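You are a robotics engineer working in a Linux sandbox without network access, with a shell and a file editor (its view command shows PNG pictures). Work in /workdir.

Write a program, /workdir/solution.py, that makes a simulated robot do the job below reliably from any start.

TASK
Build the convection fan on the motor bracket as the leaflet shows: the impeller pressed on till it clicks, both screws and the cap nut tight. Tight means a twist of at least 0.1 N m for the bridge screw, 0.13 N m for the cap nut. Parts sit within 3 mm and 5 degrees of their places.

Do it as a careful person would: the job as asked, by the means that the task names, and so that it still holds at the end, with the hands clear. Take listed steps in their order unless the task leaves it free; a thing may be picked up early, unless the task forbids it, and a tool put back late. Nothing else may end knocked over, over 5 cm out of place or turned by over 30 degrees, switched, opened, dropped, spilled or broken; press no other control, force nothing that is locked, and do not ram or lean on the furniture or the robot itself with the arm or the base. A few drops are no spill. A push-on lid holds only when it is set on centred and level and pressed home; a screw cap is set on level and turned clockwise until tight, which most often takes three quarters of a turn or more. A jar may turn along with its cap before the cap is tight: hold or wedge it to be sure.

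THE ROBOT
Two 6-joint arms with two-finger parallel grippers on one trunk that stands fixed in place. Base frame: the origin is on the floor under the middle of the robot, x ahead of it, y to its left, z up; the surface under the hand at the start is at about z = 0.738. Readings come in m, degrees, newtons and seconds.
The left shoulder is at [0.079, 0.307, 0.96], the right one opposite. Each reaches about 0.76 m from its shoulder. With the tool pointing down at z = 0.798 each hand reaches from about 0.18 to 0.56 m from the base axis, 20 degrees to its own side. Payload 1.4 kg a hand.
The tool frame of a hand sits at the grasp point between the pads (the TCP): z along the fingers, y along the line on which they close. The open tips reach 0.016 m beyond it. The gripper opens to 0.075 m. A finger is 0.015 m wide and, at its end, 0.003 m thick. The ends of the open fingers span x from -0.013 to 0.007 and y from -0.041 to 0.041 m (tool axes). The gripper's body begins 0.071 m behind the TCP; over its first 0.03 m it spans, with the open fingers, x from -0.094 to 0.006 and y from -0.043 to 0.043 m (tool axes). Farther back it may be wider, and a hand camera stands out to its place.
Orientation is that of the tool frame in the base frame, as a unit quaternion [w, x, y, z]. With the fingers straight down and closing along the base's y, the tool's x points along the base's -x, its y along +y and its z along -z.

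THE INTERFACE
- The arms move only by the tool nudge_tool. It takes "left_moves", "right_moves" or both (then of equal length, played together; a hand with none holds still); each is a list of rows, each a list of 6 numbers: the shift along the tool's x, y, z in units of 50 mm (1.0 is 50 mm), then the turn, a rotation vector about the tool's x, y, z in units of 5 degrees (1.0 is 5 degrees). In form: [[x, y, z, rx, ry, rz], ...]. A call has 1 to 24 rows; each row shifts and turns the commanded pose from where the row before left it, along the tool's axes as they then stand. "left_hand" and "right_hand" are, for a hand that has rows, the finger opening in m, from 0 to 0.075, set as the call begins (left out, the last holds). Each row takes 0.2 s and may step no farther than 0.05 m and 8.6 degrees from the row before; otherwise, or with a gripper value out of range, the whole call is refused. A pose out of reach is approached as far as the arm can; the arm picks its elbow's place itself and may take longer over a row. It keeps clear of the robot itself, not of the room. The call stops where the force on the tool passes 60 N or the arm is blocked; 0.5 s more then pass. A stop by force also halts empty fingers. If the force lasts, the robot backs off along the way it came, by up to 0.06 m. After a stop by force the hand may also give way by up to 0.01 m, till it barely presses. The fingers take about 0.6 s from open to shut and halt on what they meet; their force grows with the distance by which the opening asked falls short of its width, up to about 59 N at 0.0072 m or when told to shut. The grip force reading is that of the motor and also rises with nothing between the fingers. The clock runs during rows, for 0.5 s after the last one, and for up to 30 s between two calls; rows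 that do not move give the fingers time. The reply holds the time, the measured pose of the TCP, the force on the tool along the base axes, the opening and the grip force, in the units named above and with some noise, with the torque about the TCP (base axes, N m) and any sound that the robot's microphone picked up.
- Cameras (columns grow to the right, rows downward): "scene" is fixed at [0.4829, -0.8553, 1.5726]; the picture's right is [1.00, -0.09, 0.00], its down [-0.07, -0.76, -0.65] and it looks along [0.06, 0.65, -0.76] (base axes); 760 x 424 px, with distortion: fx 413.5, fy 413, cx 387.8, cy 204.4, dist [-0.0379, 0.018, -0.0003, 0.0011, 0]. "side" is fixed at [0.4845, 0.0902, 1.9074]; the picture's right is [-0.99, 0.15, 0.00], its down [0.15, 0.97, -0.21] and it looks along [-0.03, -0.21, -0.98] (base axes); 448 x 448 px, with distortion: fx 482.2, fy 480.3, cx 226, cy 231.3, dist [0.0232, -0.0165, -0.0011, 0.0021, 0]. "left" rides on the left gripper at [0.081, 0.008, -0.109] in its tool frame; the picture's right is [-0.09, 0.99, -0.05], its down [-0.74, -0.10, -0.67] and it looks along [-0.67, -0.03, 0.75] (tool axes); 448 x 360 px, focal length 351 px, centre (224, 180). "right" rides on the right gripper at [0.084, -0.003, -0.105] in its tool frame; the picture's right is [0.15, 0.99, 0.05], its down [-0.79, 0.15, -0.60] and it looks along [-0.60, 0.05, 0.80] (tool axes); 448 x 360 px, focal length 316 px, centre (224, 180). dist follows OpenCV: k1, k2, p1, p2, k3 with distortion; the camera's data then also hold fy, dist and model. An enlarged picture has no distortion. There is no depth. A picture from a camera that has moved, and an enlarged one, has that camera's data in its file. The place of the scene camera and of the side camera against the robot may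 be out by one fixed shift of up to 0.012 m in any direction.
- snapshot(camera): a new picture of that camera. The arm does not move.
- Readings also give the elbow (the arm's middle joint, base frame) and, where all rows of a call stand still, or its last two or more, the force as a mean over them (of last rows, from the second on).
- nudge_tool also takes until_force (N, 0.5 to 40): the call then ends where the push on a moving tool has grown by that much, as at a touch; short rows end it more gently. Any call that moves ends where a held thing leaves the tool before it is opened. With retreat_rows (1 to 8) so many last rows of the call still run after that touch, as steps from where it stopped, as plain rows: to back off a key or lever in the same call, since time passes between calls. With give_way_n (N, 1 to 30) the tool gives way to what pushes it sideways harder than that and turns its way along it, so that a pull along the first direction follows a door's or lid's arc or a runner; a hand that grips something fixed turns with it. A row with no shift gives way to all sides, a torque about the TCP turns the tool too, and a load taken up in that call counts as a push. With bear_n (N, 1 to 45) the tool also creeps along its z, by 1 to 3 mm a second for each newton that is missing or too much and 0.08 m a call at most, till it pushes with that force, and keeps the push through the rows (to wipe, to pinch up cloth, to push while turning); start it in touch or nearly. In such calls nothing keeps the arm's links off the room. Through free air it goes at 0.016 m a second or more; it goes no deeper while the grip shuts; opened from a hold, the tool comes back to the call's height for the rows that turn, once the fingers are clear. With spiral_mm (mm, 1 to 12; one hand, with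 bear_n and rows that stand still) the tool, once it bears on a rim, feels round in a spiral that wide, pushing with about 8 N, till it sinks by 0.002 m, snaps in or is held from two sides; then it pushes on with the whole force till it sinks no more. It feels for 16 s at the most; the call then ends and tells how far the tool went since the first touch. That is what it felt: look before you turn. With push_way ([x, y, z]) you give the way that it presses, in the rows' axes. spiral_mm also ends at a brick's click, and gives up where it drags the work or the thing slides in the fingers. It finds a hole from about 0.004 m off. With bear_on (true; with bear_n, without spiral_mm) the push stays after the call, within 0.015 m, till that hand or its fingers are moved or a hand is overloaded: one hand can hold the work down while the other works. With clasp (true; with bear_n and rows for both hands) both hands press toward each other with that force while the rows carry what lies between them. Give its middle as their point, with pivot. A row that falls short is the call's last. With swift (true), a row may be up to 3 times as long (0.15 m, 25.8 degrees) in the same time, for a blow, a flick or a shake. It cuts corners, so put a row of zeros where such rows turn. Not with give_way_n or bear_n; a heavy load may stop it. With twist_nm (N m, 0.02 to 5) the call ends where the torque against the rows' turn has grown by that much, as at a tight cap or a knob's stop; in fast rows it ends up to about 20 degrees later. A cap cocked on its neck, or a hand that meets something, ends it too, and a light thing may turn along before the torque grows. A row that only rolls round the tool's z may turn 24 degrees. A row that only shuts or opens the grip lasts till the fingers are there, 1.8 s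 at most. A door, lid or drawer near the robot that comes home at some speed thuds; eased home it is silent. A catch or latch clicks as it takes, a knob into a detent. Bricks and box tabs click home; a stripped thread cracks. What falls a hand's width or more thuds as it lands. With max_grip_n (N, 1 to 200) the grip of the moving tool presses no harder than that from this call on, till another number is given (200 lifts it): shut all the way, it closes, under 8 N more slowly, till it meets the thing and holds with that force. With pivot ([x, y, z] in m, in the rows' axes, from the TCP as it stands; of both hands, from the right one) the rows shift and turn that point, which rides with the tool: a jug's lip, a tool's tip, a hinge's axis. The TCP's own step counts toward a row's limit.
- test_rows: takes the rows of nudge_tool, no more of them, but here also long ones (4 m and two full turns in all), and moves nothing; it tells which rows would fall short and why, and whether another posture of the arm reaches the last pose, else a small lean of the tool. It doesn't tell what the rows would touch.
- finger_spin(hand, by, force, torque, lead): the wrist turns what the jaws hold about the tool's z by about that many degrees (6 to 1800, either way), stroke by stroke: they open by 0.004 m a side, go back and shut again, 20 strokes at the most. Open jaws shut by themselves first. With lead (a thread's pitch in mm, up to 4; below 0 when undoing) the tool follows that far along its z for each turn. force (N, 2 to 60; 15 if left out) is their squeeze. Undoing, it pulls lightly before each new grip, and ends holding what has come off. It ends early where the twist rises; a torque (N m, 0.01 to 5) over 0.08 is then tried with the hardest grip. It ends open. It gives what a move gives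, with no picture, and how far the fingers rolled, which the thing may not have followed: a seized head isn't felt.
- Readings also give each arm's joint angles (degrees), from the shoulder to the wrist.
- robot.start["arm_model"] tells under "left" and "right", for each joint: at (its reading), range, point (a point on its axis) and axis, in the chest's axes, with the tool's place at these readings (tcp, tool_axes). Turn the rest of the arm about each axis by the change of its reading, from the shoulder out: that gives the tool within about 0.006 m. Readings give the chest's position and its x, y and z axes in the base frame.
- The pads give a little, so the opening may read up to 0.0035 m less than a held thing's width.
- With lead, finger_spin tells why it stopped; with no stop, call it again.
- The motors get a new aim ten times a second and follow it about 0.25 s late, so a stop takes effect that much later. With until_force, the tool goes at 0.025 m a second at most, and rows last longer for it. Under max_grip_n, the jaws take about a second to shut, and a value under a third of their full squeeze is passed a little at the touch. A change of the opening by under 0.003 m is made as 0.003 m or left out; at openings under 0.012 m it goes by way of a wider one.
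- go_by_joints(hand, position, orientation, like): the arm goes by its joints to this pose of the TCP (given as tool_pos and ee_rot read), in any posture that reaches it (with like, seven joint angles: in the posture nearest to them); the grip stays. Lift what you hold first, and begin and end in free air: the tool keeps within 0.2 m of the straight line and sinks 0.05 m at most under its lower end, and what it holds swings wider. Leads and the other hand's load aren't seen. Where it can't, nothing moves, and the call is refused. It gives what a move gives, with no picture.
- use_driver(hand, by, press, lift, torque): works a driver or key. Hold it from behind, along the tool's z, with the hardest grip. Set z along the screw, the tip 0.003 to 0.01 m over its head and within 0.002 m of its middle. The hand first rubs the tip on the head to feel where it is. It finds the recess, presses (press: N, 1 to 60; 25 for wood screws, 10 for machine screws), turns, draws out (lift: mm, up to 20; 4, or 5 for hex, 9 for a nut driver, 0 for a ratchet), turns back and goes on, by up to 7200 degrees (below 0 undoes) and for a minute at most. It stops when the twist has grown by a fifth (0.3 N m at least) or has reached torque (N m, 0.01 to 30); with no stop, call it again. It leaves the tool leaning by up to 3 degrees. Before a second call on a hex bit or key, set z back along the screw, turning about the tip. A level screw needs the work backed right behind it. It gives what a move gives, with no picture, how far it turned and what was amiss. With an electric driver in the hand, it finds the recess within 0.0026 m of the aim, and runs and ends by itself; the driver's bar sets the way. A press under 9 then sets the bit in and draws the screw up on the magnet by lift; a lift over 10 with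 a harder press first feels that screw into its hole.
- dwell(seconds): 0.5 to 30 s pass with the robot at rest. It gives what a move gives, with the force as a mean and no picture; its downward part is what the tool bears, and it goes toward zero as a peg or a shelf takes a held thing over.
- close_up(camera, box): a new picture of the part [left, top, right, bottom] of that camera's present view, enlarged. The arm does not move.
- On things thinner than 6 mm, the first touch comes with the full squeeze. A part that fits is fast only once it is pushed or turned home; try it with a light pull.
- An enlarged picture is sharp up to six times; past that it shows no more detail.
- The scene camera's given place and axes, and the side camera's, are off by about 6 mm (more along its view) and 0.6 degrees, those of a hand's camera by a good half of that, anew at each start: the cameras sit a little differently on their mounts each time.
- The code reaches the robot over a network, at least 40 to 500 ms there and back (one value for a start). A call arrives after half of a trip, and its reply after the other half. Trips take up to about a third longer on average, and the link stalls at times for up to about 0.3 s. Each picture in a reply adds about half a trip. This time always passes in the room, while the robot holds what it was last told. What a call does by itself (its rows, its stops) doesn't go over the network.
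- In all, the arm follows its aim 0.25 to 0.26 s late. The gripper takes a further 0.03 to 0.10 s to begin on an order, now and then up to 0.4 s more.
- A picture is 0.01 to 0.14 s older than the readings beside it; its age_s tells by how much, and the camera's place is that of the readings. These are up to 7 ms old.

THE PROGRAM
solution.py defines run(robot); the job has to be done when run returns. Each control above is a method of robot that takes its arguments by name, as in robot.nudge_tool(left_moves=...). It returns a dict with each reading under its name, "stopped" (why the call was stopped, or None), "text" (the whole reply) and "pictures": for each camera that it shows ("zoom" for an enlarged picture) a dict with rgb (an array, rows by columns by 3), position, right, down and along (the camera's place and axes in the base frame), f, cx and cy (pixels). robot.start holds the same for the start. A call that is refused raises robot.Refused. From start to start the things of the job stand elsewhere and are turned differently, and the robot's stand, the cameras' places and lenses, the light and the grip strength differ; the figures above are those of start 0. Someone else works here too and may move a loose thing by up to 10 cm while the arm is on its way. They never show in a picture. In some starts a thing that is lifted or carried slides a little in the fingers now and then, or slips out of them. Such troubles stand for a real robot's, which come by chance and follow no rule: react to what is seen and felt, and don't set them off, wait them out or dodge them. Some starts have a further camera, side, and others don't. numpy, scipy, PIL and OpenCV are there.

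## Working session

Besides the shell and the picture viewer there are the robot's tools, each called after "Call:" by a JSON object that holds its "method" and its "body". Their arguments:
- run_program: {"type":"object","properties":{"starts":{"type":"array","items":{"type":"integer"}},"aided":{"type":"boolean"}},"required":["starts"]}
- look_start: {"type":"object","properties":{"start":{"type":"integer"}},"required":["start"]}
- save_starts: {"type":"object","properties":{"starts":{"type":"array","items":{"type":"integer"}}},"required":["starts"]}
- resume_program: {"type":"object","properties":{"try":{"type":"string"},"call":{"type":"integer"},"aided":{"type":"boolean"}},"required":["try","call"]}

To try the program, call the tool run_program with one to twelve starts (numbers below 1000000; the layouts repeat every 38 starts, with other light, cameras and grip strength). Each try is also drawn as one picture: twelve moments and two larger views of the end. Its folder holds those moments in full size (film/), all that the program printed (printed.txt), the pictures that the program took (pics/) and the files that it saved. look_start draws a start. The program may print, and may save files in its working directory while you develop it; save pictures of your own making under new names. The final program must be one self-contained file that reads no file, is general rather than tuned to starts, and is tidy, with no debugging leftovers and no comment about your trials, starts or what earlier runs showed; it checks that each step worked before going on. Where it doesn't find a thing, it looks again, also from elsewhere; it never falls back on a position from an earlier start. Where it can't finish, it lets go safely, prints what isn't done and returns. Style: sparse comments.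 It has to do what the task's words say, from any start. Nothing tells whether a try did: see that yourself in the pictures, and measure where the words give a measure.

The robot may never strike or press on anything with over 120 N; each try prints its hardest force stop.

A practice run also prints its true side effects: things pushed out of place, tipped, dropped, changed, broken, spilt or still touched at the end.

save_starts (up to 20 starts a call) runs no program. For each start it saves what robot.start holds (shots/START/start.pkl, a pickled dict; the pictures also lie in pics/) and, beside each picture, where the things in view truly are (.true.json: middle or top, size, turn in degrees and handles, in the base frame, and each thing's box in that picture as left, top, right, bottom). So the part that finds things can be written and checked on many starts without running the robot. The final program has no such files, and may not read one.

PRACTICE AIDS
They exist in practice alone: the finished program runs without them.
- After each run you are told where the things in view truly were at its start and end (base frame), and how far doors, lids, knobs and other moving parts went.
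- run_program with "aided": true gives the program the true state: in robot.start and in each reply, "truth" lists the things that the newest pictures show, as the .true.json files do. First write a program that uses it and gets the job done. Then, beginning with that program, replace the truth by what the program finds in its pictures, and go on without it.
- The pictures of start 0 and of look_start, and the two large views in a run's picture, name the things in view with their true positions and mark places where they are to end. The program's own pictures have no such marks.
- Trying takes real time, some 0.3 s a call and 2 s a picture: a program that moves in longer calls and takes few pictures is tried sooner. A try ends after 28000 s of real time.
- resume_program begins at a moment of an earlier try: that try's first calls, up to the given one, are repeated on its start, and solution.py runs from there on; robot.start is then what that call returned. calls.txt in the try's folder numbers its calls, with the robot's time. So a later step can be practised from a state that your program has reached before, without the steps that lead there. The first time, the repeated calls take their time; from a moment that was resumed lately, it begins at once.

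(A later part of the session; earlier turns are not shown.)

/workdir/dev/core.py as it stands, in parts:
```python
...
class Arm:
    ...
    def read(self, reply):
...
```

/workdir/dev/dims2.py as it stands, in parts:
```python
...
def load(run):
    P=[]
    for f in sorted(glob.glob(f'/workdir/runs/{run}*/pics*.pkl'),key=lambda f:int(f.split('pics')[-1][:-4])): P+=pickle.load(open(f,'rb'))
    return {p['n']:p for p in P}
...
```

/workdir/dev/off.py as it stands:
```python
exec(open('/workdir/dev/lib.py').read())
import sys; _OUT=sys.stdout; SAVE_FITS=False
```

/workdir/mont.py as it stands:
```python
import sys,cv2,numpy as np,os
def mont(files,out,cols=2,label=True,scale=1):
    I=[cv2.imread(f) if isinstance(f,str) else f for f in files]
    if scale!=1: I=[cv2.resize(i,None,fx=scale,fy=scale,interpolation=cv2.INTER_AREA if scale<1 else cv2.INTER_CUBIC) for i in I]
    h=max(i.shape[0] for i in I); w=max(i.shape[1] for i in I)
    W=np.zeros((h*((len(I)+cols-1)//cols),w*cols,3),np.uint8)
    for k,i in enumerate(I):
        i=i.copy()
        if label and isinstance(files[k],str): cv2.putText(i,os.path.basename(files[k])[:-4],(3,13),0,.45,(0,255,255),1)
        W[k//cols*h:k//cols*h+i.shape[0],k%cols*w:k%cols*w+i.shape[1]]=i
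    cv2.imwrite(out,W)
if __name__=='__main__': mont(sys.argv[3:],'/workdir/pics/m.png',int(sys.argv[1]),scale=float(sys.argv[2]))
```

```bash
cd /workdir; cat src/k_find.py
```

```text
# ---------------------------------------------------------------- finding things

# Where the hands survey from: the bearing toward the middle, the distance, the height, and the tilt, roll and lean of the tool.
LOOKOUTS = [(-35, 270, 60, 8, 0, 0), (5, 270, 60, 8, 0, 0), (45, 270, 60, 8, 0, 0), (25, 240, 20, 0, 100, 0),
            (45, 420, 85, 24, 100, 0), (5, 450, 85, 27, 100, 0), (5, 450, 85, 24, 100, 30), (45, 450, 85, 24, 100, 30),
            (5, 450, 85, 27, -100, 0), (-30, 420, 85, 24, -100, 0), (-45, 240, 20, 0, -100, 0)]
LARGE = ('bracket', 'stator', 'impeller', 'disc')
# Spots on the flat tops of parts, where a small one may come to lie.
LEDGES = {'bracket': list(itertools.product(range(-64, 65, 32), (-36, 0, 36), [7])),
          'stator': list(itertools.product((-20, 20), (-18, 18), [20])), 'bridge': [(x, 0, 9) for x in (-24, 0, 24)],
          'impeller': [rot(UP * turn)[0] * radius + 2 * UP for radius, step in ((25, 6), (52, 3)) for turn in TURNS[1::step]]}


def attitudes(kind, fallen):
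    """How a part may lie, the usual way first."""
    usual = {'screw': LYING['screw'], 'washer': pose(UP * 0.012)}.get(kind, np.eye(4))
    other = {**LYING, 'washer': np.eye(4), 'screw': pose(UP * 16.4 * MM, rot([np.pi, 0, 0]))}
    capsized = [pose(UP * 15.3 * MM, rot([0, 164 * DEG, 0]))] * (kind == 'nut')
    return [usual, other[kind], *capsized] if fallen and kind in other else [usual]


def probes(kind, eye):
    """Some points of a part that show their tone to an eye in the part's frame, and those tones."""
    shapes, points, tones = DRAWINGS[kind], [], []
    for shape in shapes:
        if shape.solid and shape.tone:
            skin = shape.skin(2 * MM)
            inner = skin - np.clip(0.25 * (skin - skin.mean(0)), -3 * MM, 3 * MM)
            keep = ~covered(shapes, eye, skin, -0.03 * MM)
            for hole in shapes:
                if isinstance(hole, Round) and not hole.solid and hole.radius > 8 * MM and kind != 'rotor':
                    keep &= norm(skin - hole.centre - UP * hole.high, axis=1) > hole.radius
            points += list(inner[keep])
            tones += [shape.tone] * keep.sum()
    chosen = np.random.default_rng(0).permutation(len(points))[:48]
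    return np.array(points)[chosen], np.array(tones)[chosen]


def core(kind, T):
    """Points well within a part at T."""
    return apply(T, 0.75 * SKINS[kind] + 0.25 * SKINS[kind].mean(0))


def carve(sights, level):
    """The cells of the space over the bench through which no picture shows the bare bench."""
    clear = np.zeros((56, 400, 200), np.uint8)
    for view, C in sights:
        bare = cv2.erode(cv2.medianBlur(view.tones()['bench'].astype(np.uint8), 3), None)
        lens = np.array([[view.f, 0, view.centre[0]], [0, view.f, view.centre[1]], [0, 0, 1]]) @ inv(C)[:3]
        for k, layer in enumerate(clear):
            plane = np.array([[CELL, 0, CORNER[0]], [0, CELL, CORNER[1]], [0, 0, level + k * CELL], [0, 0, 1]])
            layer |= cv2.warpPerspective(bare, lens @ plane, layer.shape[::-1], flags=cv2.WARP_INVERSE_MAP)
    return clear == 0


def opened(mask, *size):
    return cv2.morphologyEx(mask.astype(np.uint8), cv2.MORPH_OPEN, np.ones(size, np.uint8))


def filled(shape, outlines):
    mask = np.zeros(shape, np.uint8)
    for points in outlines:
        cv2.fillConvexPoly(mask, cv2.convexHull(points.round().clip(-3000, 3000).astype(np.int32)), 1)
    return mask


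def in_reach(points):
    return (points[:, 0] > 0.17) & (np.hypot(points[:, 0] - 0.08, abs(points[:, 1]) - 0.2) < 0.75)


class Finder(Fitter):
    """Surveys the bench and finds parts by their colours and edges."""

    def __init__(self, robot):
        super().__init__(robot)
        self.fresh, self.doubts, self.last_seen = {}, Counter(), {}

    def tone_share(self, view, tones, points, names):
        """The share of points, along the last but one axis, that show their tone."""
        u = view.pixels(apply(inv(view.frame.pose()), points))
        x, y = np.moveaxis(u.round().clip(0, view.size - 1).astype(int), -1, 0)
        names = np.broadcast_to(names, x.shape[-1])
        return sum(tones[name][y[..., names == name], x[..., names == name]].sum(-1) for name in set(names)) / len(names)

    def candidates(self, view, tones, kind, attitude):
        """Poses at which a part could lie, by the colours alone, each with a score."""
        C, (points, names) = view.frame.pose(), probes(kind, attitude[2, :3])
        points = apply(attitude, points)
        middle = points.mean(0)
        size = norm(points - middle, axis=1).max()
        step = max(2, int(0.3 * min(size, 2.2 * points.std(0)[:2].min()) * view.f / (C[2, 3] - self.level())))
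        pixels = np.mgrid[4:view.size[0] - 4:step, 4:view.size[1] - 4:step].reshape(2, -1).T
        rays = np.column_stack([(pixels - view.centre) / view.f, np.ones(len(pixels))]) @ C[:3, :3].T
        spots = C[:3, 3] + rays * (self.level() + middle[2] - C[2, 3]) / np.minimum(rays[:, 2:], -0.05)
        spots = spots[in_reach(spots) & (self.shore is None or self.inland(spots + [CELL, 0, 0]) > 0)]
        circle = np.column_stack([np.cos(TURNS), np.sin(TURNS), 0 * TURNS])
        spots = spots[self.tone_share(view, tones, spots[:, None] + circle[::2] * 0.4 * size, names[:12]) > 0.2]
        if len(spots):
            spots = spots[~self.hider(view)(apply(inv(C), spots))]
        period = SYMMETRY.get(kind, 0) if abs(attitude[2, 2]) > 0.9 else 2 * np.pi
        turns = np.arange(0, period if period > 3 else 1e-3, 30 * DEG if size < 0.02 else 15 * DEG)
        scores = np.zeros((len(turns), len(spots)))
        for row, turn in zip(scores, turns):
            offsets = (points - middle) @ rot(UP * turn).T
            row += self.tone_share(view, tones, spots[:, None] + offsets, names)
            row -= 0.6 * self.tone_share(view, tones, spots[:, None] + offsets * 2.4, names)
        bare = self.tone_share(view, tones, spots[:, None] + circle * (1.4 * size + 6 * MM), 'bench')
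        score = scores.max(0) + np.minimum(bare - 0.4, 0.3 * (bare - 0.4))
        found = []
        while len(found) < 4 and score.max(initial=0) > 0.42:
            k = score.argmax()
            found.append((score[k], yawed(turns[scores[:, k].argmax()], spots[k]) @ pose(-middle) @ attitude))
            score[norm(spots - spots[k], axis=1) < 1.5 * size] = 0
        return found

    def overlap(self, points, things, exact=False):
        """The share of the points that lie within things, or within their hulls."""
        inside = 0
        for thing in things:
            solids = [shape for shape in thing.shapes if shape.solid] if exact else [Hull(thing.skin / MM)]
            inside += np.min([solid.distance(apply(inv(thing.pose()), points)) for solid in solids], 0) < 0
        return np.mean(inside)

    def likeness(self, view, kind, T, ledge, least):
        """The fit of a part some millimetres off T, its merit, and whether its edges and its colours are there."""
        thing = self.add(kind, T, np.zeros(6))
        thing.fix(view.frame, T)
        errors = deviations(7 + 50 * thing.size, 1, 1, 5) if ledge else deviations(2 + 50 * thing.size, 3, 1, 5)
        fit = self.compare(view, thing, thing.doubt(errors, pivot=thing.middle), np.pi)
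        self.forget(thing)
        if fit:
            T, (points, names) = view.frame.pose() @ fit.T, probes(kind, inv(fit.T)[:3, 3])
            colour = self.tone_share(view, view.tones(), apply(T, points), names)
            borne = not ledge or self.overlap(apply(T, thing.middle) - np.outer(np.arange(14) * MM, UP), [ledge], True)
            say('confirm', view.cam, kind, T[:3, 3] / MM, f'{fit.score:.2f} {fit.share:.2f} {fit.count} {colour:.2f} {self.overlap(core(kind, T), self.things, ledge):.2f}', borne); DBG(view, thing, fit)
            if fit.good(least) and (colour > 0.55 or kind in LARGE) and borne and self.overlap(core(kind, T), self.things, ledge) < 0.2:
                return fit, fit.score * min(fit.share, 0.7) - 0.002 * fit.strain, fit.share > min(0.7, 1.5 - fit.score)
        return fit, 0, False

    def confirm(self, camera, kind, T, ledge=None, least=0.55):
        """Takes an enlarged picture of a candidate, and adds the part in the attitude that matches best.

        Where a ledge is named, T is no more than a spot on that part."""
        thing = self.add(kind, T, np.zeros(6))
        centre = thing.place(thing.middle)
        self.forget(thing)
        floor, margin, fallen = (T[2, 3], 0.023, True) if ledge else (self.level(), 0.01, kind in self.last_seen)
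        crowded = not ledge and self.overlap(core(kind, T), self.things) > 0.4
        view, found = None if crowded else self.zoom(camera, centre, 1.3 * thing.size + margin), [(None, 0, False, None)]
        for attitude in attitudes(kind, fallen)[bool(ledge) and kind == 'washer':] if view else []:
            ray, middle = centre - view.frame.place(), apply(attitude, thing.middle)
            guess = pose(centre + ray * (floor + middle[2] - centre[2]) / ray[2] - middle) @ attitude
            found.append((*self.likeness(view, kind, guess, ledge, least), attitude))
        fit, _, there, attitude = max(found, key=lambda entry: entry[1])
        if there:
            T = view.frame.pose() @ fit.T @ inv(attitude)
            thing = self.add(kind, yawed(yaw_of(T), [*T[:2, 3], floor]) @ attitude,
                             deviations(100, 4 if fallen and not ledge else 0.1, 0.1, 20), ledge)
            self.take(view, thing, fit)
            self.fresh[thing] = camera if camera in self.fixed else None
            say('FOUND', kind, thing.place(thing.middle) / MM, round(thing.pose()[2, 2], 1), ledge and ledge.kind, tr(kind))
            if kind == 'washer' and attitude[2, 3] and not self.known('rest'):
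                self.fresh[self.add('rest', pose([*thing.place()[:2], self.level()]), deviations(4, 0.1, 0.1, 5))] = None
            self.unchart(self.things[-1])
        return there

    def unchart(self, thing):
        """A part that was missed at first may stand in the map as clutter."""
        points = thing.points()
        near = cKDTree(points[:, :2]).query(self.clutter[:, :2])[0] < 0.012
        if self.shore is not None and thing.kind not in self.last_seen:
            self.clutter = self.clutter[~near]

    def known(self, kind):
        return [thing for thing in self.things if thing.kind == kind]

    def missing(self):
        return PARTS - Counter(thing.kind for thing in self.things)

    def spot(self, camera, view):
        """Looks for all missing parts in a picture."""
        outlines = [view.pixels(apply(inv(view.frame.pose()) @ thing.pose(), shape.skin(5 * MM)))
                    for thing in self.things for shape in thing.shapes if shape.solid and thing.kind != 'rest']
        known = cv2.dilate(filled(view.rgb.shape[:2], [u for u in outlines if view.inside(u, -20).any()]), None) > 0
        tones = {tone: mask | known if tone == 'bench' else mask & ~known for tone, mask in view.tones().items()}
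        for kind in [kind for kind in self.missing() if all(self.blur(view, twin) < 0.012 for twin in self.known(kind))]:
            found = [entry for attitude in attitudes(kind, kind == 'rotor' and kind in self.last_seen)
                     for entry in self.candidates(view, tones, kind, attitude)]
            for score, T in sorted(found, key=lambda entry: -entry[0])[:self.missing()[kind] + 2]:
                if self.missing()[kind]:
                    say('cand', kind, T[:3, 3] / MM, round(score, 2))
                    self.confirm(camera, kind, T)

    def shows(self, view, thing):
        points = apply(inv(view.frame.pose()) @ thing.pose(), thing.skin[::1 + len(thing.skin) // 60])
        return np.mean(view.inside(view.pixels(points), 8) & ~self.hider(view, thing)(points))

    def blur(self, view, thing):
        return np.trace(self.belief.relation(view.frame, thing)[1][:3, :3]) ** 0.5

    def scan(self, camera, view):
        """Gets its bearings from the large known things, checks fresh finds from this side, and looks for more."""
        large = [thing for thing in self.things if thing.size > 0.025 and thing.kind != 'rest' and self.shows(view, thing) > 0.4]
        for thing in sorted(large, key=lambda thing: -thing.size):
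            self.measure(view, thing, least=0.55)
        for thing in [thing for thing in self.things if self.fresh.get(thing, camera) != camera]:
            if self.shows(view, thing) < 0.7 or self.blur(view, thing) > 0.015:
                continue
            close = self.zoom(camera, thing.place(thing.middle), 1.3 * thing.size + 0.01)
            if self.measure(close, thing, thing.doubt(deviations(1, 0, 0, 3), pivot=thing.middle), 0.5, np.pi):
                del self.fresh[thing]
            elif self.shows(view, thing) > 0.9:
                say('unconfirmed', thing.kind, camera)
                self.doubts[thing] += 1
                if self.doubts[thing] > 2:
                    self.forget(thing)
        for first, second in itertools.combinations(self.things, 2):
            if first.kind == second.kind and norm(first.place(first.middle) - second.place(second.middle)) < 8 * MM:
                self.forget(second)
        self.spot(camera, view)
        view.maps.clear()

    def visit(self, arm, inward, radius, height, tilt, roll, lean):
        heading = inward * arm.mirror * DEG
        axes = hand_axes(heading, tilt * DEG, lean * arm.mirror * DEG) @ rot(UP * roll * arm.mirror * DEG)
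        self.travel(arm, pose(arm.base + rot(UP * heading) @ [radius, 0, height] * MM, axes), 0.075)

    def fixed_views(self, points, radius):
        for arm in self.arms:
            self.park(arm)
        for camera, point in itertools.product(self.fixed, points):
            view = self.zoom(camera, np.array([*point[:2], self.level()]), radius)
            if view:
                yield camera, view

    def close_views(self, points):
        for point in points:
            arm = self.peer(np.array([*point[:2], self.level()]))
            if arm:
                yield arm.side, self.shoot(arm.side)

    def wide_views(self):
        for arm in self.arms:
            yield from self.fixed_views([(0.5, -0.1), (0.5, 0.2), (0.5, -0.4)], 0.2)
            for stop in LOOKOUTS:
                with suppress(Blocked):
                    self.visit(arm, *stop)
                    view = self.shoot(arm.side)
                    self.measure_fingers(arm, view)
                    yield arm.side, view

    def search_ledges(self, kind):
        """Looks for a small part on top of the flat ones, from two sides; a screw shows but faintly on them."""
        ledges = [thing for thing in self.things if thing.kind in LEDGES and kind not in (*LARGE, 'rotor')]
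        ledges.sort(key=lambda ledge: norm(ledge.place() - self.last_seen.get(kind, 0)))
        for least, ledge in itertools.product((0.55, 0.42 if kind == 'screw' else 0.55), ledges):
            arm = self.peer(ledge.place(np.mean(LEDGES[ledge.kind], 0) * MM))
            view = arm and self.shoot(arm.side)
            if self.measure(view, ledge, ledge.doubt(deviations(3, 0, 0, 3), pivot=ledge.middle)):
                spots = ledge.place(np.array(LEDGES[ledge.kind]) * MM)
                hidden = self.hider(view)(apply(inv(view.frame.pose()), spots + UP * 5 * MM))
                if any(self.confirm(arm.side, kind, pose(spot), ledge, least) for spot in spots[~hidden]):
                    thing = self.things[-1]
                    if any(self.look(eye, thing, least=0.38) for eye in self.vantages(None, thing.place())):
                        return True
                    self.forget(thing)
        return False

    def search(self, kind, thorough=True):
        """Looks for one more part of a kind: where it was last, on other parts and, if thorough, all over the bench."""
        count, near = len(self.known(kind)), [self.last_seen[kind]] if kind in self.last_seen else []
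        grid = np.array([(x, y) for y in np.arange(-0.54, 0.5, 0.14) for x in (0.28, 0.45, 0.62)])
        grid = grid[self.inland(grid + [0.05, 0]) > 0] + np.random.default_rng(len(self.eyes)).uniform(-1, 1, 2) * [0.03, 0.07]

        def tour(*views):
            for camera, view in itertools.chain(*views):
                self.scan(camera, view)
                if len(self.known(kind)) > count:
                    return True
            return False
        say('SEARCH', kind, near, thorough, tr(kind))
        return (tour(self.close_views(near * 2), self.fixed_views(near, 0.16)) or self.search_ledges(kind)
                or thorough and tour(self.wide_views() if near else [], self.close_views(grid)))

    def regain(self):
        """Finds where the fan stands, after something may have pushed it. Tells whether it was seen."""
        bracket, near = self.mounted['bracket'], next((arm for arm in self.arms if not arm.parked), None)
        riders = [thing for thing in self.things if thing.parent is bracket]
        for shift, turn in ((4, 0), (20, 35 * DEG), (45, np.pi)):
            for camera in itertools.chain((arm.side for arm in self.vantages(near, bracket.place())), self.fixed):
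                view = self.zoom(camera, bracket.place(UP * 0.04), 0.074 + 2 * shift * MM)
                if self.measure(view, bracket, bracket.doubt(deviations(shift, 0, 0, 3)), 0.43, turn, riders=riders):
                    self.measure_others(view, bracket.place(), 0.13, None)
                    return True
        return False

    def register(self, view, C):
        """The pose, near C, from which an earlier picture shows the things where they are now known to be."""
        kept = self.belief.x.copy(), self.belief.P.copy()
        self.belief.P *= 0.01
        view.frame = Frame(self.belief, None, C, deviations(3, 3, 0.4, 0.4))
        for thing in sorted(self.things, key=lambda thing: -thing.size):
            if self.shows(view, thing) > 0.5:
                self.measure(view, thing, least=0.55)
        C = view.frame.pose()
        self.belief.x, self.belief.P = kept
        view.maps.clear()
        return C

    def chart(self, solid):
        """Maps the bench's outline, and all that stands on it besides the parts."""
        _, labels, stats, _ = cv2.connectedComponentsWithStats(opened(~solid[0], 5, 5))
        top = filled(labels.shape, [np.argwhere(labels == 1 + stats[1:, cv2.CC_STAT_AREA].argmax())[:, ::-1]])
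        self.shore = cv2.distanceTransform(top, cv2.DIST_L2, 5) * CELL
        known = cv2.dilate(filled(top.shape, [cells(thing.points()) for thing in self.things]), None)
        foot = solid[0] & (self.shore > 2 * CELL) & (known == 0)
        leaflets = opened(foot, 5, 5) & cv2.dilate(opened(foot, 41, 13), np.ones((9, 25), np.uint8))
        blobs = cv2.connectedComponents(opened(foot & (leaflets == 0), 3, 3))[1]
        blocks = np.isin(blobs, blobs[(blobs > 0) & (self.shore > 0.03)])  # slivers along the edge are unseen bench
        heights = blocks * np.maximum(solid.cumprod(0, np.uint8).sum(0, int), 61 * (
            (solid[32:54].mean(0) > 0.9) & solid[:15].all(0)))  # a driver's handle stands out over its shaft
        heights = np.where(leaflets, np.minimum(1.9 * leaflets.cumsum(1), 66), heights)  # leaflets lean back
        x, y = np.meshgrid(*(CORNER[k] + CELL * np.arange(top.shape[1 - k]) for k in (0, 1)))
        beyond = cv2.distanceTransform(1 - top, cv2.DIST_L2, 5) * CELL
        heights[(abs(beyond - 0.06) < CELL / 2) & (y < -0.4) & (x > 0.4)] = 50  # the next table
        body = np.arange(67)[:, None, None] < heights
        k, j, i = np.nonzero(body & ~binary_erosion(body, border_value=1))
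        points = np.column_stack([x[j, i], y[j, i], self.level() + (k + 0.5) * CELL])
        self.clutter = points[in_reach(points)]

    def survey(self):
        sights, arms = [], {arm.side: arm for arm in self.arms}
        for arm in self.arms:
            arm.relax()
        for camera, view in self.wide_views():
            self.scan(camera, view)
            sights.append((view, arms.get(camera), arms[camera].q if camera in arms else None))
        for frame in [self.top] + self.known('bracket'):  # from here on, the map is held to these two
            now = self.belief.x[frame.own]
            self.belief.learn(lambda: self.belief.x[frame.own] - now, frame.own, np.diag(deviations(0.2, 0.2, 1, 0.2) ** -2))
        self.chart(carve([(view, self.register(view, arm.pose(q) @ arm.camera.local() if arm else view.frame.pose()))
                          for view, arm, q in sights], self.level()))
```

```bash
cd /workdir; sed -n 140,273p src/f_arm.py; grep -h -A0 -E "DRAW|drawn| draw " runs/0{38,39,40,41}_start*/printed.txt | cut -c1-190 | head -40
```

```text
            self.read(reply)
            self.heard += ' '.join(line for line in reply['text'].split('\n') if line.startswith('heard'))
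            if reply['stopped'] or 'out of reach' in reply['text']:
                self.resume()
                if 'torque' in (reply['stopped'] or '') or 'left the tool' in (reply['stopped'] or '') and not self.held:
                    return False
                raise Trouble(f'the {self.side} arm was stopped: {reply["stopped"] or "out of reach"}')
        return True

    def follow(self, route, opening=None, rest=1, free=True, push=0, **options):
        """Goes through a list of joint readings, a row or more for each."""
        rows, last, way, run = [], self.q, np.zeros(6), np.zeros(6)
        least = (0.1 if len(route) > 1 else 0.02) * DEG
        for k, q in enumerate(route):
            ahead = route[min(k + 1, len(route) - 1)] - last
            ahead = np.where(abs(ahead) > 0.2 * DEG, ahead, route[-1] - last)
            turned = np.where(abs(ahead) > least, np.sign(ahead), way)
            run = np.where(turned == way, run, 0) + abs(q - last)
            way = turned
            if k == 0:
                rows += self.rows_to(self.command(last, 0.8 * way))
            command = self.command(q + LASH * (way - self.play) * abs(way), way, push)
            rows += self.rows_to(command)
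            last = q
        ended = self.send(rows + [STILL] * rest, opening, **options)
        if ended and free and rest:
            loads = self.loads(last)
            self.drag.learn(lambda: self.drag.lead(*loads, way) - command + self.q, list(range(len(self.drag.x))),
                            np.diag((run > (0.7 * DEG if len(route) > 1 else least)) / (0.14 * DEG) ** 2))
        return ended

    def trim(self, point, goal, tolerance, yaw=None, lower=True, tries=8):
        """Brings a point of the tool to the goal by wrist and shoulder; without `lower`, all but the shoulder's part."""
        for _ in range(tries):
            T, J, step = self.pose(), jacobian(self.q, self.base, point), np.zeros(6)
            miss = np.append(goal - apply(T, point), 0 if yaw is None else wrap(yaw - bearing(T[:3, 1])))
            step[[1, 3, 4, 5]] = solve(np.vstack([J[:3], np.eye(6)[5] if yaw is None else J[5]])[:, [1, 3, 4, 5]], miss)
            rates = J[:3] if lower else J[:2] - np.outer(J[:2, 1], J[2] / J[2, 1])
            effect = abs(step) * (norm(rates, axis=0) + (yaw is not None) * 0.026 * abs(J[5]))
            say('  trim', effect[[1, 3, 4, 5]] * np.sign(step[[1, 3, 4, 5]]) / MM)
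            if effect.max() < tolerance:
                break
            self.follow([np.clip(self.q + step * (effect >= tolerance), LOWEST, HIGHEST)])

    def downward(self, point):
        """The shoulder's turn that lowers a point of the tool by a metre, and the way that the point goes with it."""
        way = jacobian(self.q, self.base, point)[:3, 1]
        return np.eye(6)[1] / -way[2], way / -way[2]

    def rise(self, height, step):
        route = [self.q]
        line = self.line(self.pose(), pose(UP * height) @ self.pose(), step)
        for q in line:
            route.append(q if slack(q) > 0 else lifted(route[-1], height / len(line)))
        self.follow(route[1:])

    def line(self, start, goal, step=0.02):
        x = untwist(inv(start) @ goal)
        n = int(max(norm(x[:3]) / step, norm(x[3:]) / (6 * DEG))) + 1
        return [self.joints(between(start, goal, (k + 1) / n)) for k in range(n)]

    def go(self, goal, step=0.01, **options):
        route = self.line(self.pose(), goal, step)
        if min(map(slack, route)) < min(slack(self.q), 0) - 1.5 * DEG:
            raise Trouble(f'the {self.side} arm cannot reach that far')
        self.follow(route, **options)

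    def aim_at(self, T):
        """Commands a pose outright, so that the errors of many rows do not add up."""
        turn = np.roll(Rotation.from_matrix(T[:3, :3]).as_quat(), 1)
        try:
            self.read(self.robot.go_by_joints(hand=self.side, position=T[:3, 3].tolist(), orientation=turn.tolist()))
            self.aim = T
        except self.robot.Refused as refusal:
            say('REFUSED', refusal)
            self.read(self.robot.nudge_tool(**{self.side + '_moves': self.rows_to(inverse(T, self.base))}))

    def relax(self):
        """Takes all strain off the joints where they stand."""
        self.aim_at(forward(self.command(self.q), self.base))

    def resume(self):
        """A stop sets the commands of both arms to where they are, and so lets them sag."""
        other, wanted = self.partner, self.partner.aim
        self.aim, other.aim = forward(self.q, self.base), forward(other.q, other.base)
        self.relax()
        other.aim_at(wanted)

    def grip(self, opening, wait=2):
        self.send(self.rows_to(self.command(self.q)) + [STILL] * wait, opening)

    def holding(self):
        return self.held is not None and self.width > max(self.hold.width - 7 * MM, 2 * MM)

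    def balls(self, q):
        """Centres and radii of balls round the arm's links, and then round the hand."""
        places, axes, T = chain(q, self.base)
        links = [places[k] + share * (places[k + 1] - places[k]) for k in (1, 2) for share in (0.25, 0.5, 0.75, 1)]
        hand = apply(T, [(-0.045, 0, -0.1), self.mount[:3, 3], (-0.02, 0, -0.025)])
        wrist = [places[4], places[4] - 0.055 * axes[4]]
        return np.vstack([links, wrist, hand]), np.array([55, 55, 55, 60, 60, 55, 50, 50, 50, 52, 70, 35, 55]) * MM

    def surface(self, q):
        """Points on the links and on the shut hand."""
        centres, radii = self.balls(q)
        ways = np.array([way for way in itertools.product((-1, 0, 1), repeat=3) if any(way)])
        links = centres[:-3, None] + radii[:-3, None, None] * ways / norm(ways, axis=1)[:, None]
        hand = np.vstack([np.linspace(a, b, 7) for hull in self.hulls + FINGER_HULLS
                          for a, b in itertools.combinations(hull.corners, 2)])
        return np.vstack([*links, apply(self.pose(q), np.vstack([hand, hand * [1, -1, 1]]))])

    def distance(self, points, width):
        """How far points in the tool's frame are from the fingers, and from the rest of the hand."""
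        folded = points.copy()
        folded[:, 1] = abs(points[:, 1]) - width / 2
        return (np.min([hull.distance(folded) for hull in FINGER_HULLS], 0),
                np.min([hull.distance(points) for hull in self.hulls], 0))

    def hides(self, eye, points, own):
        hidden = np.zeros(len(points), bool)
        if not own:
            rays = points - eye
            for centre, radius in list(zip(*self.balls(self.q)))[:-3]:
                share = (rays @ (centre - eye) / (rays ** 2).sum(1)).clip(0, 1)
                hidden |= norm(eye + share[:, None] * rays - centre, axis=1) < radius
        T = inv(self.pose())
        eye, points = apply(T, eye), apply(T, points)
        hidden |= covered(HAND_HULLS if own else self.hulls, eye, points, 3 * MM)
        shift = np.array([0, self.width / 2, 0])
        for flip in ([1, 1, 1], [1, -1, 1]):
            hidden |= covered(FINGER_HULLS, eye * flip - shift, points * flip - shift, (0.2 if own else 1.5) * MM)
        return hidden
```

```bash
cd /workdir; cat lg.sh win.sh; for r in 038 039 040 041; do for d in runs/${r}_start*; do s=${d##*start}; ./lg.sh $s $r | grep -E " DRAW | drawn | draw " | sed "s/^/$r $s /" | cut -c1-190; done; done | head -30
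```

```text
#!/bin/bash
# lg.sh START [RUN] ; F=1 keeps fits
R=$(ls -d /workdir/runs/$2*_start$1 | tail -1); P="  fit|  trim|^ +[~^]+$"; [ -n "$F" ] && P=" none$|  trim|^ +[~^]+$"
grep -v -E "$P" $R/log.txt | sed 's/np.float64//g; s/\(\.[0-9][0-9]\)[0-9]*/\1/g; s/  */ /g' | cut -c1-${W:-170}
#!/bin/bash
# win.sh START RUN FROM TO
/workdir/lg.sh $1 $2 | awk -F'[# ]' -v a=$3 -v b=$4 '$2>=a && $2<=b' | grep -v "CHECKP\|torque grew" | sed 's/Style(x=\([-0-9.]*\), z=\([-0-9.]*\).*)/S(\1,\2)/' | cut -c1-${C:-170}
039 16 #161 DRAW collar right [ 48. -90.] [-30.31 -17.5 0. ] 13.63 [([716, -19, 737], 136.0, 0)]
039 16 #172 draw [ 1.41 -0.41 16.73] [-3.7, -2.8, 2.2] [([716, -19, 737], 136.0, 0)]
039 16 #173 drawn [-35.83 -19.71 4.59] [3.3, 1.7, -0.7] [([716, -19, 737], 136.0, 0)]
039 16 #185 DRAW collar right [48. 90.] [-30.31 -17.5 0. ] 13.65 [([716, -19, 737], 136.0, 0)]
039 16 #194 draw [ 0.97 0.66 15.76] [-1.0, 0.0, 1.2] [([716, -19, 737], 136.0, 0)]
039 16 #195 drawn [-36.29 -16.71 4.93] [3.8, 1.6, -0.8] [([716, -19, 737], 136.0, 0)]
039 16 #205 DRAW collar right [48. 90.] [-30.31 -17.5 0. ] 13.33 [([716, -19, 737], 136.0, 0)]
039 16 #213 draw [-0.17 0.35 15.37] [-0.1, 0.2, 1.1] [([716, -19, 737], 136.0, 0)]
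039 16 #214 drawn [-36.87 -18.93 4.14] [3.9, 2.5, -0.9] [([717, -19, 737], 136.0, 0)]
039 16 #219 DRAW collar right [48. 90.] [-30.31 -17.5 0. ] 13.58 [([717, -19, 737], 136.0, 0)]
039 16 #226 draw [-0.76 -0.51 15.92] [-4.0, -0.4, 2.3] [([717, -19, 737], 136.0, 0)]
039 16 #227 drawn [-36.15 -18.82 4.71] [3.3, 1.2, -0.3] [([717, -19, 737], 136.0, 0)]
039 16 #229 DRAW collar right [ 48. -90.] [-30.31 -17.5 0. ] 13.64 [([717, -19, 737], 136.0, 0)]
039 16 #236 draw [ 0.6 -1.3 14.94] [-1.8, -1.3, 1.9] [([717, -19, 737], 136.0, 0)]
039 16 #237 drawn [-34.95 -18.78 3.8 ] [4.4, 2.8, -1.3] [([717, -19, 737], 136.0, 0)]
039 16 #245 DRAW collar right [48. 90.] [-30.31 -17.5 0. ] 13.59 [([717, -19, 737], 136.0, 0)]
039 16 #254 draw [ 1.08 0.63 17.24] [0.0, -0.3, 1.4] [([717, -19, 737], 136.0, 0)]
039 16 #255 drawn [-36.81 -17.77 4.53] [3.5, 1.7, -0.5] [([718, -19, 737], 136.0, 0)]
039 16 #257 DRAW collar right [ 48. -90.] [-30.31 -17.5 0. ] 13.61 [([718, -19, 737], 136.0, 0)]
039 16 #266 draw [-0.49 -0.72 14.66] [-5.0, -2.5, 1.2] [([718, -19, 737], 136.0, 0)]
039 16 #267 drawn [-34.92 -18.68 3.6 ] [3.8, 2.2, -1.0] [([708, -23, 739], 114.0, 90)]
039 16 #284 DRAW collar right [ 48. -90.] [-35. -0. 0.] 13.51 [([708, -23, 739], 114.0, 90)]
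039 16 #292 draw [-4.13 -1.6 11.77] [0.4, 0.4, 0.9] [([708, -23, 739], 114.0, 90)]
039 16 #293 drawn [-46.53 -8.4 -3.59] [3.1, 2.1, -1.9] [([704, -27, 737], 90.0, 180)]
039 16 #295 DRAW collar right [48. 0.] [-30.31 -17.5 0. ] 11.28 [([704, -27, 737], 90.0, 180)]
039 16 #302 DRAW collar right [ 48. -90.] [-30.31 -17.5 0. ] 12.79 [([704, -27, 737], 90.0, 180)]
039 16 #307 draw [ 2.32 5.61 11.13] [-2.0, -1.3, 1.1] [([704, -27, 737], 90.0, 180)]
039 16 #308 drawn [-35.48 -12.21 -3.52] [4.5, 1.7, -1.3] []
039 16 #312 DRAW collar right [ 48. -90.] [-35. -0. 0.] 12.72 []
039 16 #320 draw [ 4.33 5.91 12.48] [0.7, -0.7, 2.1] []
```

```bash
cd /workdir; ./win.sh 20 041 1225 1480 | grep -v -E "cand|confirm" | cut -c1-190 | tail -42
```

```text
#1296 regrip [-0.38 0.18 14.13] [-1.86 -1.67 0. ] 25.9 59.0
#1297 stroke True 117 2.27 [-2.34 -3.04 -0.5 ] 25.9 0.06 T(0,-1,120 y110 t0) -129.0 [([363, -3, 762], 167.0, 0)]
#1301 regrip [-2.05 1.05 13.72] [-2.22 -1.86 0. ] 25.7 59.0
#1302 stroke True 117 2.6 [-3.11 -1.38 -1.08] 25.7 0.03 T(0,-1,119 y-16 t0) -131.0 [([363, -3, 762], 167.0, 0)]
#1307 regrip [-0.11 -0.04 14.27] [-2.29 -2.33 0. ] 26.2 59.1
#1308 stroke True 117 2.92 [-1.94 -2.34 -0.1 ] 26.2 0.0 T(-1,-1,119 y-121 t1) -131.0 [([363, -3, 762], 167.0, 0)]
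#1312 regrip [ 0.21 0.08 14.74] [-2.14 -2.27 0. ] 25.9 59.1
#1313 stroke True 117 3.24 [-1.89 -3.03 -0.42] 25.9 0.04 T(-1,-1,119 y113 t1) -132.0 [([363, -3, 762], 167.0, 0)]
#1317 regrip [-0.25 0.64 14.97] [-2.11 -2.3 0. ] 25.7 58.3
#1318 stroke True 117 3.57 [-2.33 -2.09 0.2 ] 25.7 0.03 T(0,0,118 y-13 t0) -132.0 [([363, -3, 762], 167.0, 0)]
#1323 regrip [-0.86 0.85 14.35] [-2.02 -2.55 0. ] 25.7 59.2
#1324 stroke True 117 3.89 [-3.12 -2.18 -0.08] 25.7 0.04 T(0,-1,118 y-140 t1) -132.0 [([363, -3, 762], 167.0, 0)]
#1330 regrip [-0.84 -0.24 14.57] [-2.25 -2.99 0. ] 25.9 58.4
#1331 stroke True 117 4.22 [-2.04 -1.8 0.11] 25.9 0.01 T(-1,-1,118 y94 t1) -133.0 [([363, -3, 762], 167.0, 0)]
#1335 regrip [ 0.62 0.3 14.48] [-2.05 -2.83 0. ] 25.9 59.0
#1336 stroke True 117 4.54 [-2.06 -2.57 -0.2 ] 25.9 0.02 T(-1,-0,117 y-33 t0) -134.0 [([363, -3, 762], 167.0, 0)]
#1341 regrip [-0.32 0.26 14.23] [-1.94 -2.92 0. ] 25.9 59.1
#1342 stroke True 117 4.87 [-2.72 -1.89 -0.08] 25.9 0.06 T(0,-1,117 y-159 t0) -133.0 [([363, -3, 762], 167.0, 0)]
#1346 regrip [-0.31 0.86 14.34] [-2.09 -3.08 0. ] 25.9 58.9
#1347 stroke True 117 5.2 [-3.12 -1.97 -0.48] 25.9 0.02 T(0,-1,117 y74 t0) -133.0 [([363, -3, 762], 167.0, 0)]
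#1352 regrip [-0.07 -0.81 15.38] [-2.19 -3.48 0. ] 25.9 59.3
#1353 stroke True 117 5.52 [-2.26 -1.46 0.54] 25.9 0.03 T(-1,-1,116 y-53 t1) -134.0 [([363, -3, 762], 167.0, 0)]
#1357 regrip [-0.19 0.26 14.3 ] [-2.16 -3.13 0. ] 25.9 58.8
#1358 stroke True 116 5.84 [ 16.38 -36.04 -0.58] 25.9 0.6 T(1,1,116 y-175 t1) 154.0 [([384, -39, 762], 145.0, 0)]
#1363 regrip [-1.96 0.77 13.48] [ 1.3 -2.09 0. ] 0.0 45.0
#1363 TROUBLE the fingers find nothing to turn []
#1377 shifted bracket False
#1377 WEDGE [-129.32 55. -90. ] -140.98 1.46
#1381 shifted impeller False
#1384 TIGHTEN left 51.74 3.74
#1388 shifted nut False
#1394 regrip [ 0.4 0.31 15.27] [0. 0. 0.] 25.9 59.1
#1395 stroke True 41 5.96 [ 4.63 -6.04 -1.13] 25.9 0.42 T(1,-2,116 y159 t1) 129.0 [([395, -46, 762], 145.0, 0)]
#1400 regrip [-0.77 4.59 14.53] [ 0.63 -3.34 0. ] 25.7 58.7
#1403 stroke False 14 5.99 [ 9.9 -14.92 -1.26] 25.7 -0.01 T(1,-4,116 y154 t2) 123.0 [([398, -55, 762], 145.0, 0)]
#1408 regrip [ 1.47 8.58 14.53] [ 4. -4. 0.] 25.9 59.0
#1409 prove 0.23 T(1,-3,116 y160 t2) 129.0 [([397, -51, 840], -110.0, 2)]
#1420 unseen T(-1,-1,116 y161 t0)
#1420 TROUBLE the nut is not where it should be [([397, -53, 857], 161.0, 0)]
#1430 shifted bracket False
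#1430 SEARCH nut [array([ 0.39, -0.04, 0.85])] False [([397, -53, 857], 161.0, 0)]
#1470 SEARCH nut [array([ 0.39, -0.04, 0.85])] True [([397, -53, 857], 161.0, 0)]
```

```bash
cd /workdir; ls runs/041_start31/film; grep -E "^(511|516|560|627|640) " runs/041_start31/calls.txt | cut -c1-100; F=1 ./win.sh 31 041 627 645; cat dev/strokes.py
```

```text
00_0s.png
01_48s.png
02_92s.png
03_143s.png
04_256s.png
05_455s.png
06_698s.png
07_910s.png
08_1124s.png
09_1318s.png
10_1622s.png
11_1893s.png
511 1150.4 s nudge_tool
516 1163.1 s nudge_tool
560 1266.2 s nudge_tool
627 1425.6 s nudge_tool
640 1451.4 s nudge_tool
#627 stroke True 94 5.28 [-8.29 6.48 -0.05] 9.3 0.32 T(-26,0,51 y-54 t0) -123.0 [([366, -8, 772], 73.0, 0)]
#630 fit right bracket score 0.17 n 55 share 0.17 strain 2.8 d [-1.5 0.55 -0.09] [0.02 0.11 0.14]
#630 fit right bracket score 0.30 n 75 share 0.23 strain 2.9 d [ 4.95 -1.7 -0.17] [-0.02 0.01 0.63]
#630 fit right stator score 0.17 n 259 share 0.52 strain 2.1 d [ 0.04 -1.28 -0.1 ] [-0.06 0.04 -0.07]
#630 fit right rotor score 0.29 n 65 share 0.39 strain 6.0 d [ 1.7 0.83 -0.36] [-0.06 -0.04 -0.04]
#630 fit right bridge score 0.14 n 162 share 0.83 strain 2.1 d [ 1.46 -0.15 0.24] [-0.04 -0.05 -0.23]
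#630 fit right screw score 0.19 n 37 share 0.77 strain 2.8 d [1.59 0.03 0.89] [ 0.02 0.07 -0.04]
#631 fit right screw score 0.10 n 111 share 0.63 strain 1.1 d [ 0.3 0.86 -0.82] [-0.02 0.02 0.02]
#631 fit right screw score 0.08 n 118 share 0.64 strain 3.3 d [ 0.3 -0.66 7.34] [ 0.22 -0.02 -0.04]
#635 fit right bracket score 0.13 n 148 share 0.38 strain 2.3 d [-0.57 1.08 0.89] [0.13 0.01 0.04]
#635 fit right bracket score 0.15 n 147 share 0.37 strain 1.5 d [-2.67 2.23 -0.36] [-0.04 0.02 0.27]
#635 fit right stator score 0.07 n 390 share 0.76 strain 0.2 d [ 0.4 -0.04 0.07] [ 0.01 -0.04 0.01]
#635 fit right rotor score 0.12 n 77 share 0.41 strain 2.0 d [-0.8 -0.66 -0.6 ] [-0.02 0.17 0. ]
#635 fit right bridge score 0.17 n 165 share 0.85 strain 0.9 d [-0.9 -0.21 -0.27] [-0.05 0.11 0.33]
#635 fit right screw score 0.32 n 46 share 0.88 strain 3.5 d [-1.87 0.86 0.72] [0.03 0.06 0.08]
#636 fit right screw score 0.22 n 144 share 0.87 strain 3.3 d [-0.74 1.55 1.8 ] [ 0.07 -0.04 0.06]
#636 fit right screw score 0.30 n 54 share 0.34 strain 5.7 d [ 2.25 -0.94 -4.4 ] [ 0.17 0.41 -0.1 ]
#637 REPLY nudge_tool None ['right hand out of reach, approached as far as the arm can: row 7 (row 7: the arm would meet the other arm; short by 0.00 m and 2.0 degrees)']
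#638 REFUSED it found no way there; nothing moved
#640 TROUBLE the right arm was stopped: out of reach []
#641 REFUSED it found no way there; nothing moved
import sys,glob,re
for run in sys.argv[1:]:
  for f in sorted(glob.glob(f'/workdir/runs/{run}_start*/log.txt')):
    cur=None
    for l in open(f):
        w=l.split()
        if len(w)<2: continue
        if w[1]=='TIGHTEN':
            if cur: print(cur)
            cur=f"{run}/{f.split('_start')[1].split('/')[0]} {w[0]} {w[2]} {float(w[3]):.0f}>{float(w[4]):.0f} "
        elif w[1]=='stroke' and cur:
            cur+= ('.' if w[2]=='True' else f'{w[3]},')
    if cur: print(cur)
```

```bash
cd /workdir; cat > /tmp/t32.py <<'EOF'
exec(open('/workdir/dev/replay.py').read())
run='041_start31'
C={c[0]:c for c in _pk.load(open(f'/workdir/runs/{run}/log.pkl','rb'))[0]}
for n in list(range(509,530))+list(range(570,587)):
    r=C[n][3]
    if 'left_tool_pos' in r: print(n,C[n][1],len(C[n][2].get('right_moves',[])),r['left_tool_pos'],r['left_contact_force'],r['right_tool_pos'],r['right_contact_force'],r['right_wrist_torque'],r['right_joint angles'][-1])
EOF
python3 /tmp/t32.py; python3 mont.py 1 1.0 runs/041_start31/film/09_1318s.png
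```

```text
509 nudge_tool 3 [0.4282, -0.0284, 0.7605] [0.3, 0.2, 7.0] [0.3655, -0.0349, 0.8247] [0.1, -0.4, 0.9] [-0.02, 0.0, -0.06] 11.3
510 nudge_tool 3 [0.4282, -0.0284, 0.7605] [-0.3, -1.3, 6.2] [0.3656, -0.0351, 0.8247] [0.9, -0.1, 1.2] [0.01, 0.03, 0.0] 11.3
511 nudge_tool 15 [0.4282, -0.0285, 0.7605] [1.1, 0.4, 7.5] [0.3653, -0.0299, 0.8266] [2.4, 2.6, 0.4] [-0.22, 0.19, 0.13] 107.4
512 nudge_tool 2 [0.4282, -0.0284, 0.7605] [0.3, 0.1, 8.1] [0.3661, -0.0295, 0.8273] [-0.8, -0.8, 0.6] [-0.02, 0.0, -0.01] 108.0
513 nudge_tool 15 [0.4282, -0.0284, 0.7605] [0.0, -1.1, 6.9] [0.3668, -0.0316, 0.8244] [-2.5, 0.2, 0.3] [0.01, 0.01, -0.06] 12.2
514 nudge_tool 3 [0.4282, -0.0284, 0.7605] [1.1, -0.8, 6.5] [0.3686, -0.0334, 0.8252] [1.8, 0.1, 2.0] [0.0, 0.05, 0.04] 11.4
515 nudge_tool 3 [0.4282, -0.0284, 0.7605] [0.4, -0.4, 6.8] [0.3685, -0.0332, 0.8252] [0.1, 0.5, 1.0] [0.0, 0.03, 0.01] 11.4
516 nudge_tool 15 [0.4281, -0.0285, 0.7606] [1.1, -1.7, 5.8] [0.3653, -0.0316, 0.8267] [1.7, 1.9, 0.3] [-0.19, -0.15, 0.29] 106.5
517 nudge_tool 2 [0.4281, -0.0285, 0.7605] [0.2, -0.4, 6.7] [0.3659, -0.0316, 0.8269] [0.0, 0.3, -0.8] [0.0, -0.03, -0.02] 107.7
518 nudge_tool 15 [0.4281, -0.0285, 0.7605] [0.1, -0.9, 6.4] [0.3625, -0.033, 0.8242] [-2.0, -1.1, -0.2] [-0.03, -0.04, -0.01] 12.2
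519 nudge_tool 3 [0.4282, -0.0285, 0.7605] [0.8, -0.1, 6.1] [0.3654, -0.0344, 0.8245] [-0.1, 0.1, 1.1] [0.0, 0.04, 0.0] 11.5
520 nudge_tool 3 [0.4281, -0.0285, 0.7605] [1.2, -1.0, 5.5] [0.3658, -0.0346, 0.8245] [-0.1, 1.0, 2.1] [0.0, 0.04, 0.02] 11.5
521 nudge_tool 3 [0.4282, -0.0285, 0.7605] [-0.6, -0.1, 5.5] [0.3658, -0.0348, 0.8245] [-0.4, 0.5, 2.3] [-0.03, 0.0, -0.02] 11.5
522 nudge_tool 15 [0.4282, -0.0285, 0.7605] [0.7, 0.8, 7.0] [0.3654, -0.0296, 0.8268] [1.5, 1.3, 1.6] [-0.15, 0.12, 0.24] 106.7
523 nudge_tool 2 [0.4282, -0.0285, 0.7605] [1.1, 0.2, 7.1] [0.3665, -0.0291, 0.8268] [-0.9, 0.2, -0.4] [0.0, -0.04, 0.01] 107.6
524 nudge_tool 15 [0.4282, -0.0285, 0.7605] [0.0, -1.5, 6.8] [0.3616, -0.0319, 0.8243] [-1.3, -1.3, 0.7] [0.0, 0.04, -0.03] 12.4
525 nudge_tool 3 [0.4282, -0.0285, 0.7605] [0.0, -0.6, 6.9] [0.3639, -0.0339, 0.8246] [-1.5, -0.2, 1.2] [-0.01, 0.06, 0.01] 12.1
526 nudge_tool 3 [0.4282, -0.0285, 0.7605] [0.8, -0.4, 6.0] [0.3645, -0.0334, 0.8248] [-0.4, 0.7, 1.5] [0.01, 0.05, 0.0] 12.1
527 nudge_tool 3 [0.4282, -0.0285, 0.7605] [0.1, -0.4, 6.5] [0.3646, -0.0337, 0.8248] [-0.4, -0.7, 1.8] [0.05, -0.02, -0.02] 12.1
528 nudge_tool 15 [0.4282, -0.0285, 0.7605] [2.2, 0.1, 6.2] [0.3649, -0.0289, 0.8266] [0.4, 1.0, 1.2] [-0.14, 0.04, 0.27] 106.6
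529 go_by_joints 0 [0.4282, -0.0285, 0.7605] [-0.4, -0.2, 7.3] [0.3651, -0.0293, 0.8262] [1.4, 0.4, 0.5] [-0.02, 0.22, -0.12] 108.0
570 nudge_tool 3 [0.4279, -0.0285, 0.7605] [0.9, 0.2, 6.6] [0.3644, -0.0318, 0.8246] [-0.8, 0.3, 1.7] [-0.01, 0.06, 0.0] 12.0
571 nudge_tool 3 [0.4279, -0.0285, 0.7605] [-0.1, -0.5, 6.3] [0.3647, -0.0334, 0.825] [-0.5, -0.1, 2.7] [0.04, 0.01, -0.01] 12.0
572 nudge_tool 15 [0.4279, -0.0285, 0.7605] [1.2, 0.5, 7.0] [0.3639, -0.0291, 0.8266] [1.1, 0.6, 1.2] [-0.1, -0.08, 0.29] 106.8
573 nudge_tool 2 [0.4278, -0.0285, 0.7605] [0.2, -1.4, 7.0] [0.3652, -0.0287, 0.8265] [-0.7, 0.6, 0.1] [-0.03, 0.02, -0.02] 107.6
574 nudge_tool 15 [0.4278, -0.0285, 0.7605] [0.8, -1.3, 6.3] [0.3625, -0.0325, 0.8239] [-3.6, -1.2, 2.6] [-0.02, 0.07, -0.05] 12.3
575 nudge_tool 3 [0.4278, -0.0285, 0.7605] [0.7, -0.1, 6.8] [0.365, -0.033, 0.8247] [-0.5, 0.5, 0.6] [0.01, 0.05, 0.01] 12.0
576 nudge_tool 3 [0.4278, -0.0285, 0.7605] [1.0, 0.3, 7.5] [0.3653, -0.0329, 0.8246] [-0.3, -0.2, 1.5] [-0.01, 0.02, -0.02] 12.0
577 nudge_tool 3 [0.4278, -0.0285, 0.7605] [-0.2, -0.7, 7.2] [0.3654, -0.0335, 0.8249] [-0.2, 0.5, -0.3] [0.03, 0.06, -0.05] 12.0
578 nudge_tool 15 [0.4278, -0.0285, 0.7605] [0.7, -0.9, 7.6] [0.3641, -0.03, 0.8266] [1.4, 1.2, 0.7] [-0.12, 0.14, 0.14] 107.1
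579 go_by_joints 0 [0.4278, -0.0285, 0.7605] [0.3, 0.5, 7.4] [0.3644, -0.0301, 0.8263] [1.3, -0.2, 1.7] [0.07, 0.2, -0.1] 108.5
580 nudge_tool 2 [0.4278, -0.0285, 0.7605] [0.8, -0.2, 7.7] [0.3663, -0.0298, 0.8265] [0.8, -0.5, 1.5] [-0.01, 0.07, 0.03] 108.1
581 nudge_tool 15 [0.4278, -0.0285, 0.7605] [0.5, 0.0, 7.5] [0.3647, -0.0287, 0.8243] [-2.1, -1.7, -0.3] [-0.04, 0.06, -0.08] 12.6
582 nudge_tool 3 [0.4278, -0.0285, 0.7605] [0.1, 0.0, 7.0] [0.3696, -0.0326, 0.8251] [-0.3, 0.3, 0.6] [0.05, 0.01, 0.0] 12.0
583 nudge_tool 3 [0.4278, -0.0285, 0.7605] [0.7, -0.7, 8.1] [0.3676, -0.0319, 0.8256] [0.7, -0.7, 0.1] [0.02, -0.02, 0.0] 12.0
584 nudge_tool 3 [0.4278, -0.0285, 0.7605] [0.2, 0.1, 7.2] [0.3684, -0.0318, 0.8251] [0.3, 0.6, 0.4] [-0.01, 0.0, -0.03] 11.9
585 nudge_tool 15 [0.4278, -0.0285, 0.7605] [1.3, -0.2, 6.7] [0.3648, -0.0326, 0.8266] [1.8, 1.4, 2.2] [-0.06, -0.09, 0.12] 107.7
586 nudge_tool 2 [0.4278, -0.0285, 0.7605] [0.2, -0.5, 8.2] [0.3654, -0.0335, 0.8265] [0.0, -0.3, -0.3] [-0.01, 0.0, -0.07] 108.2
```

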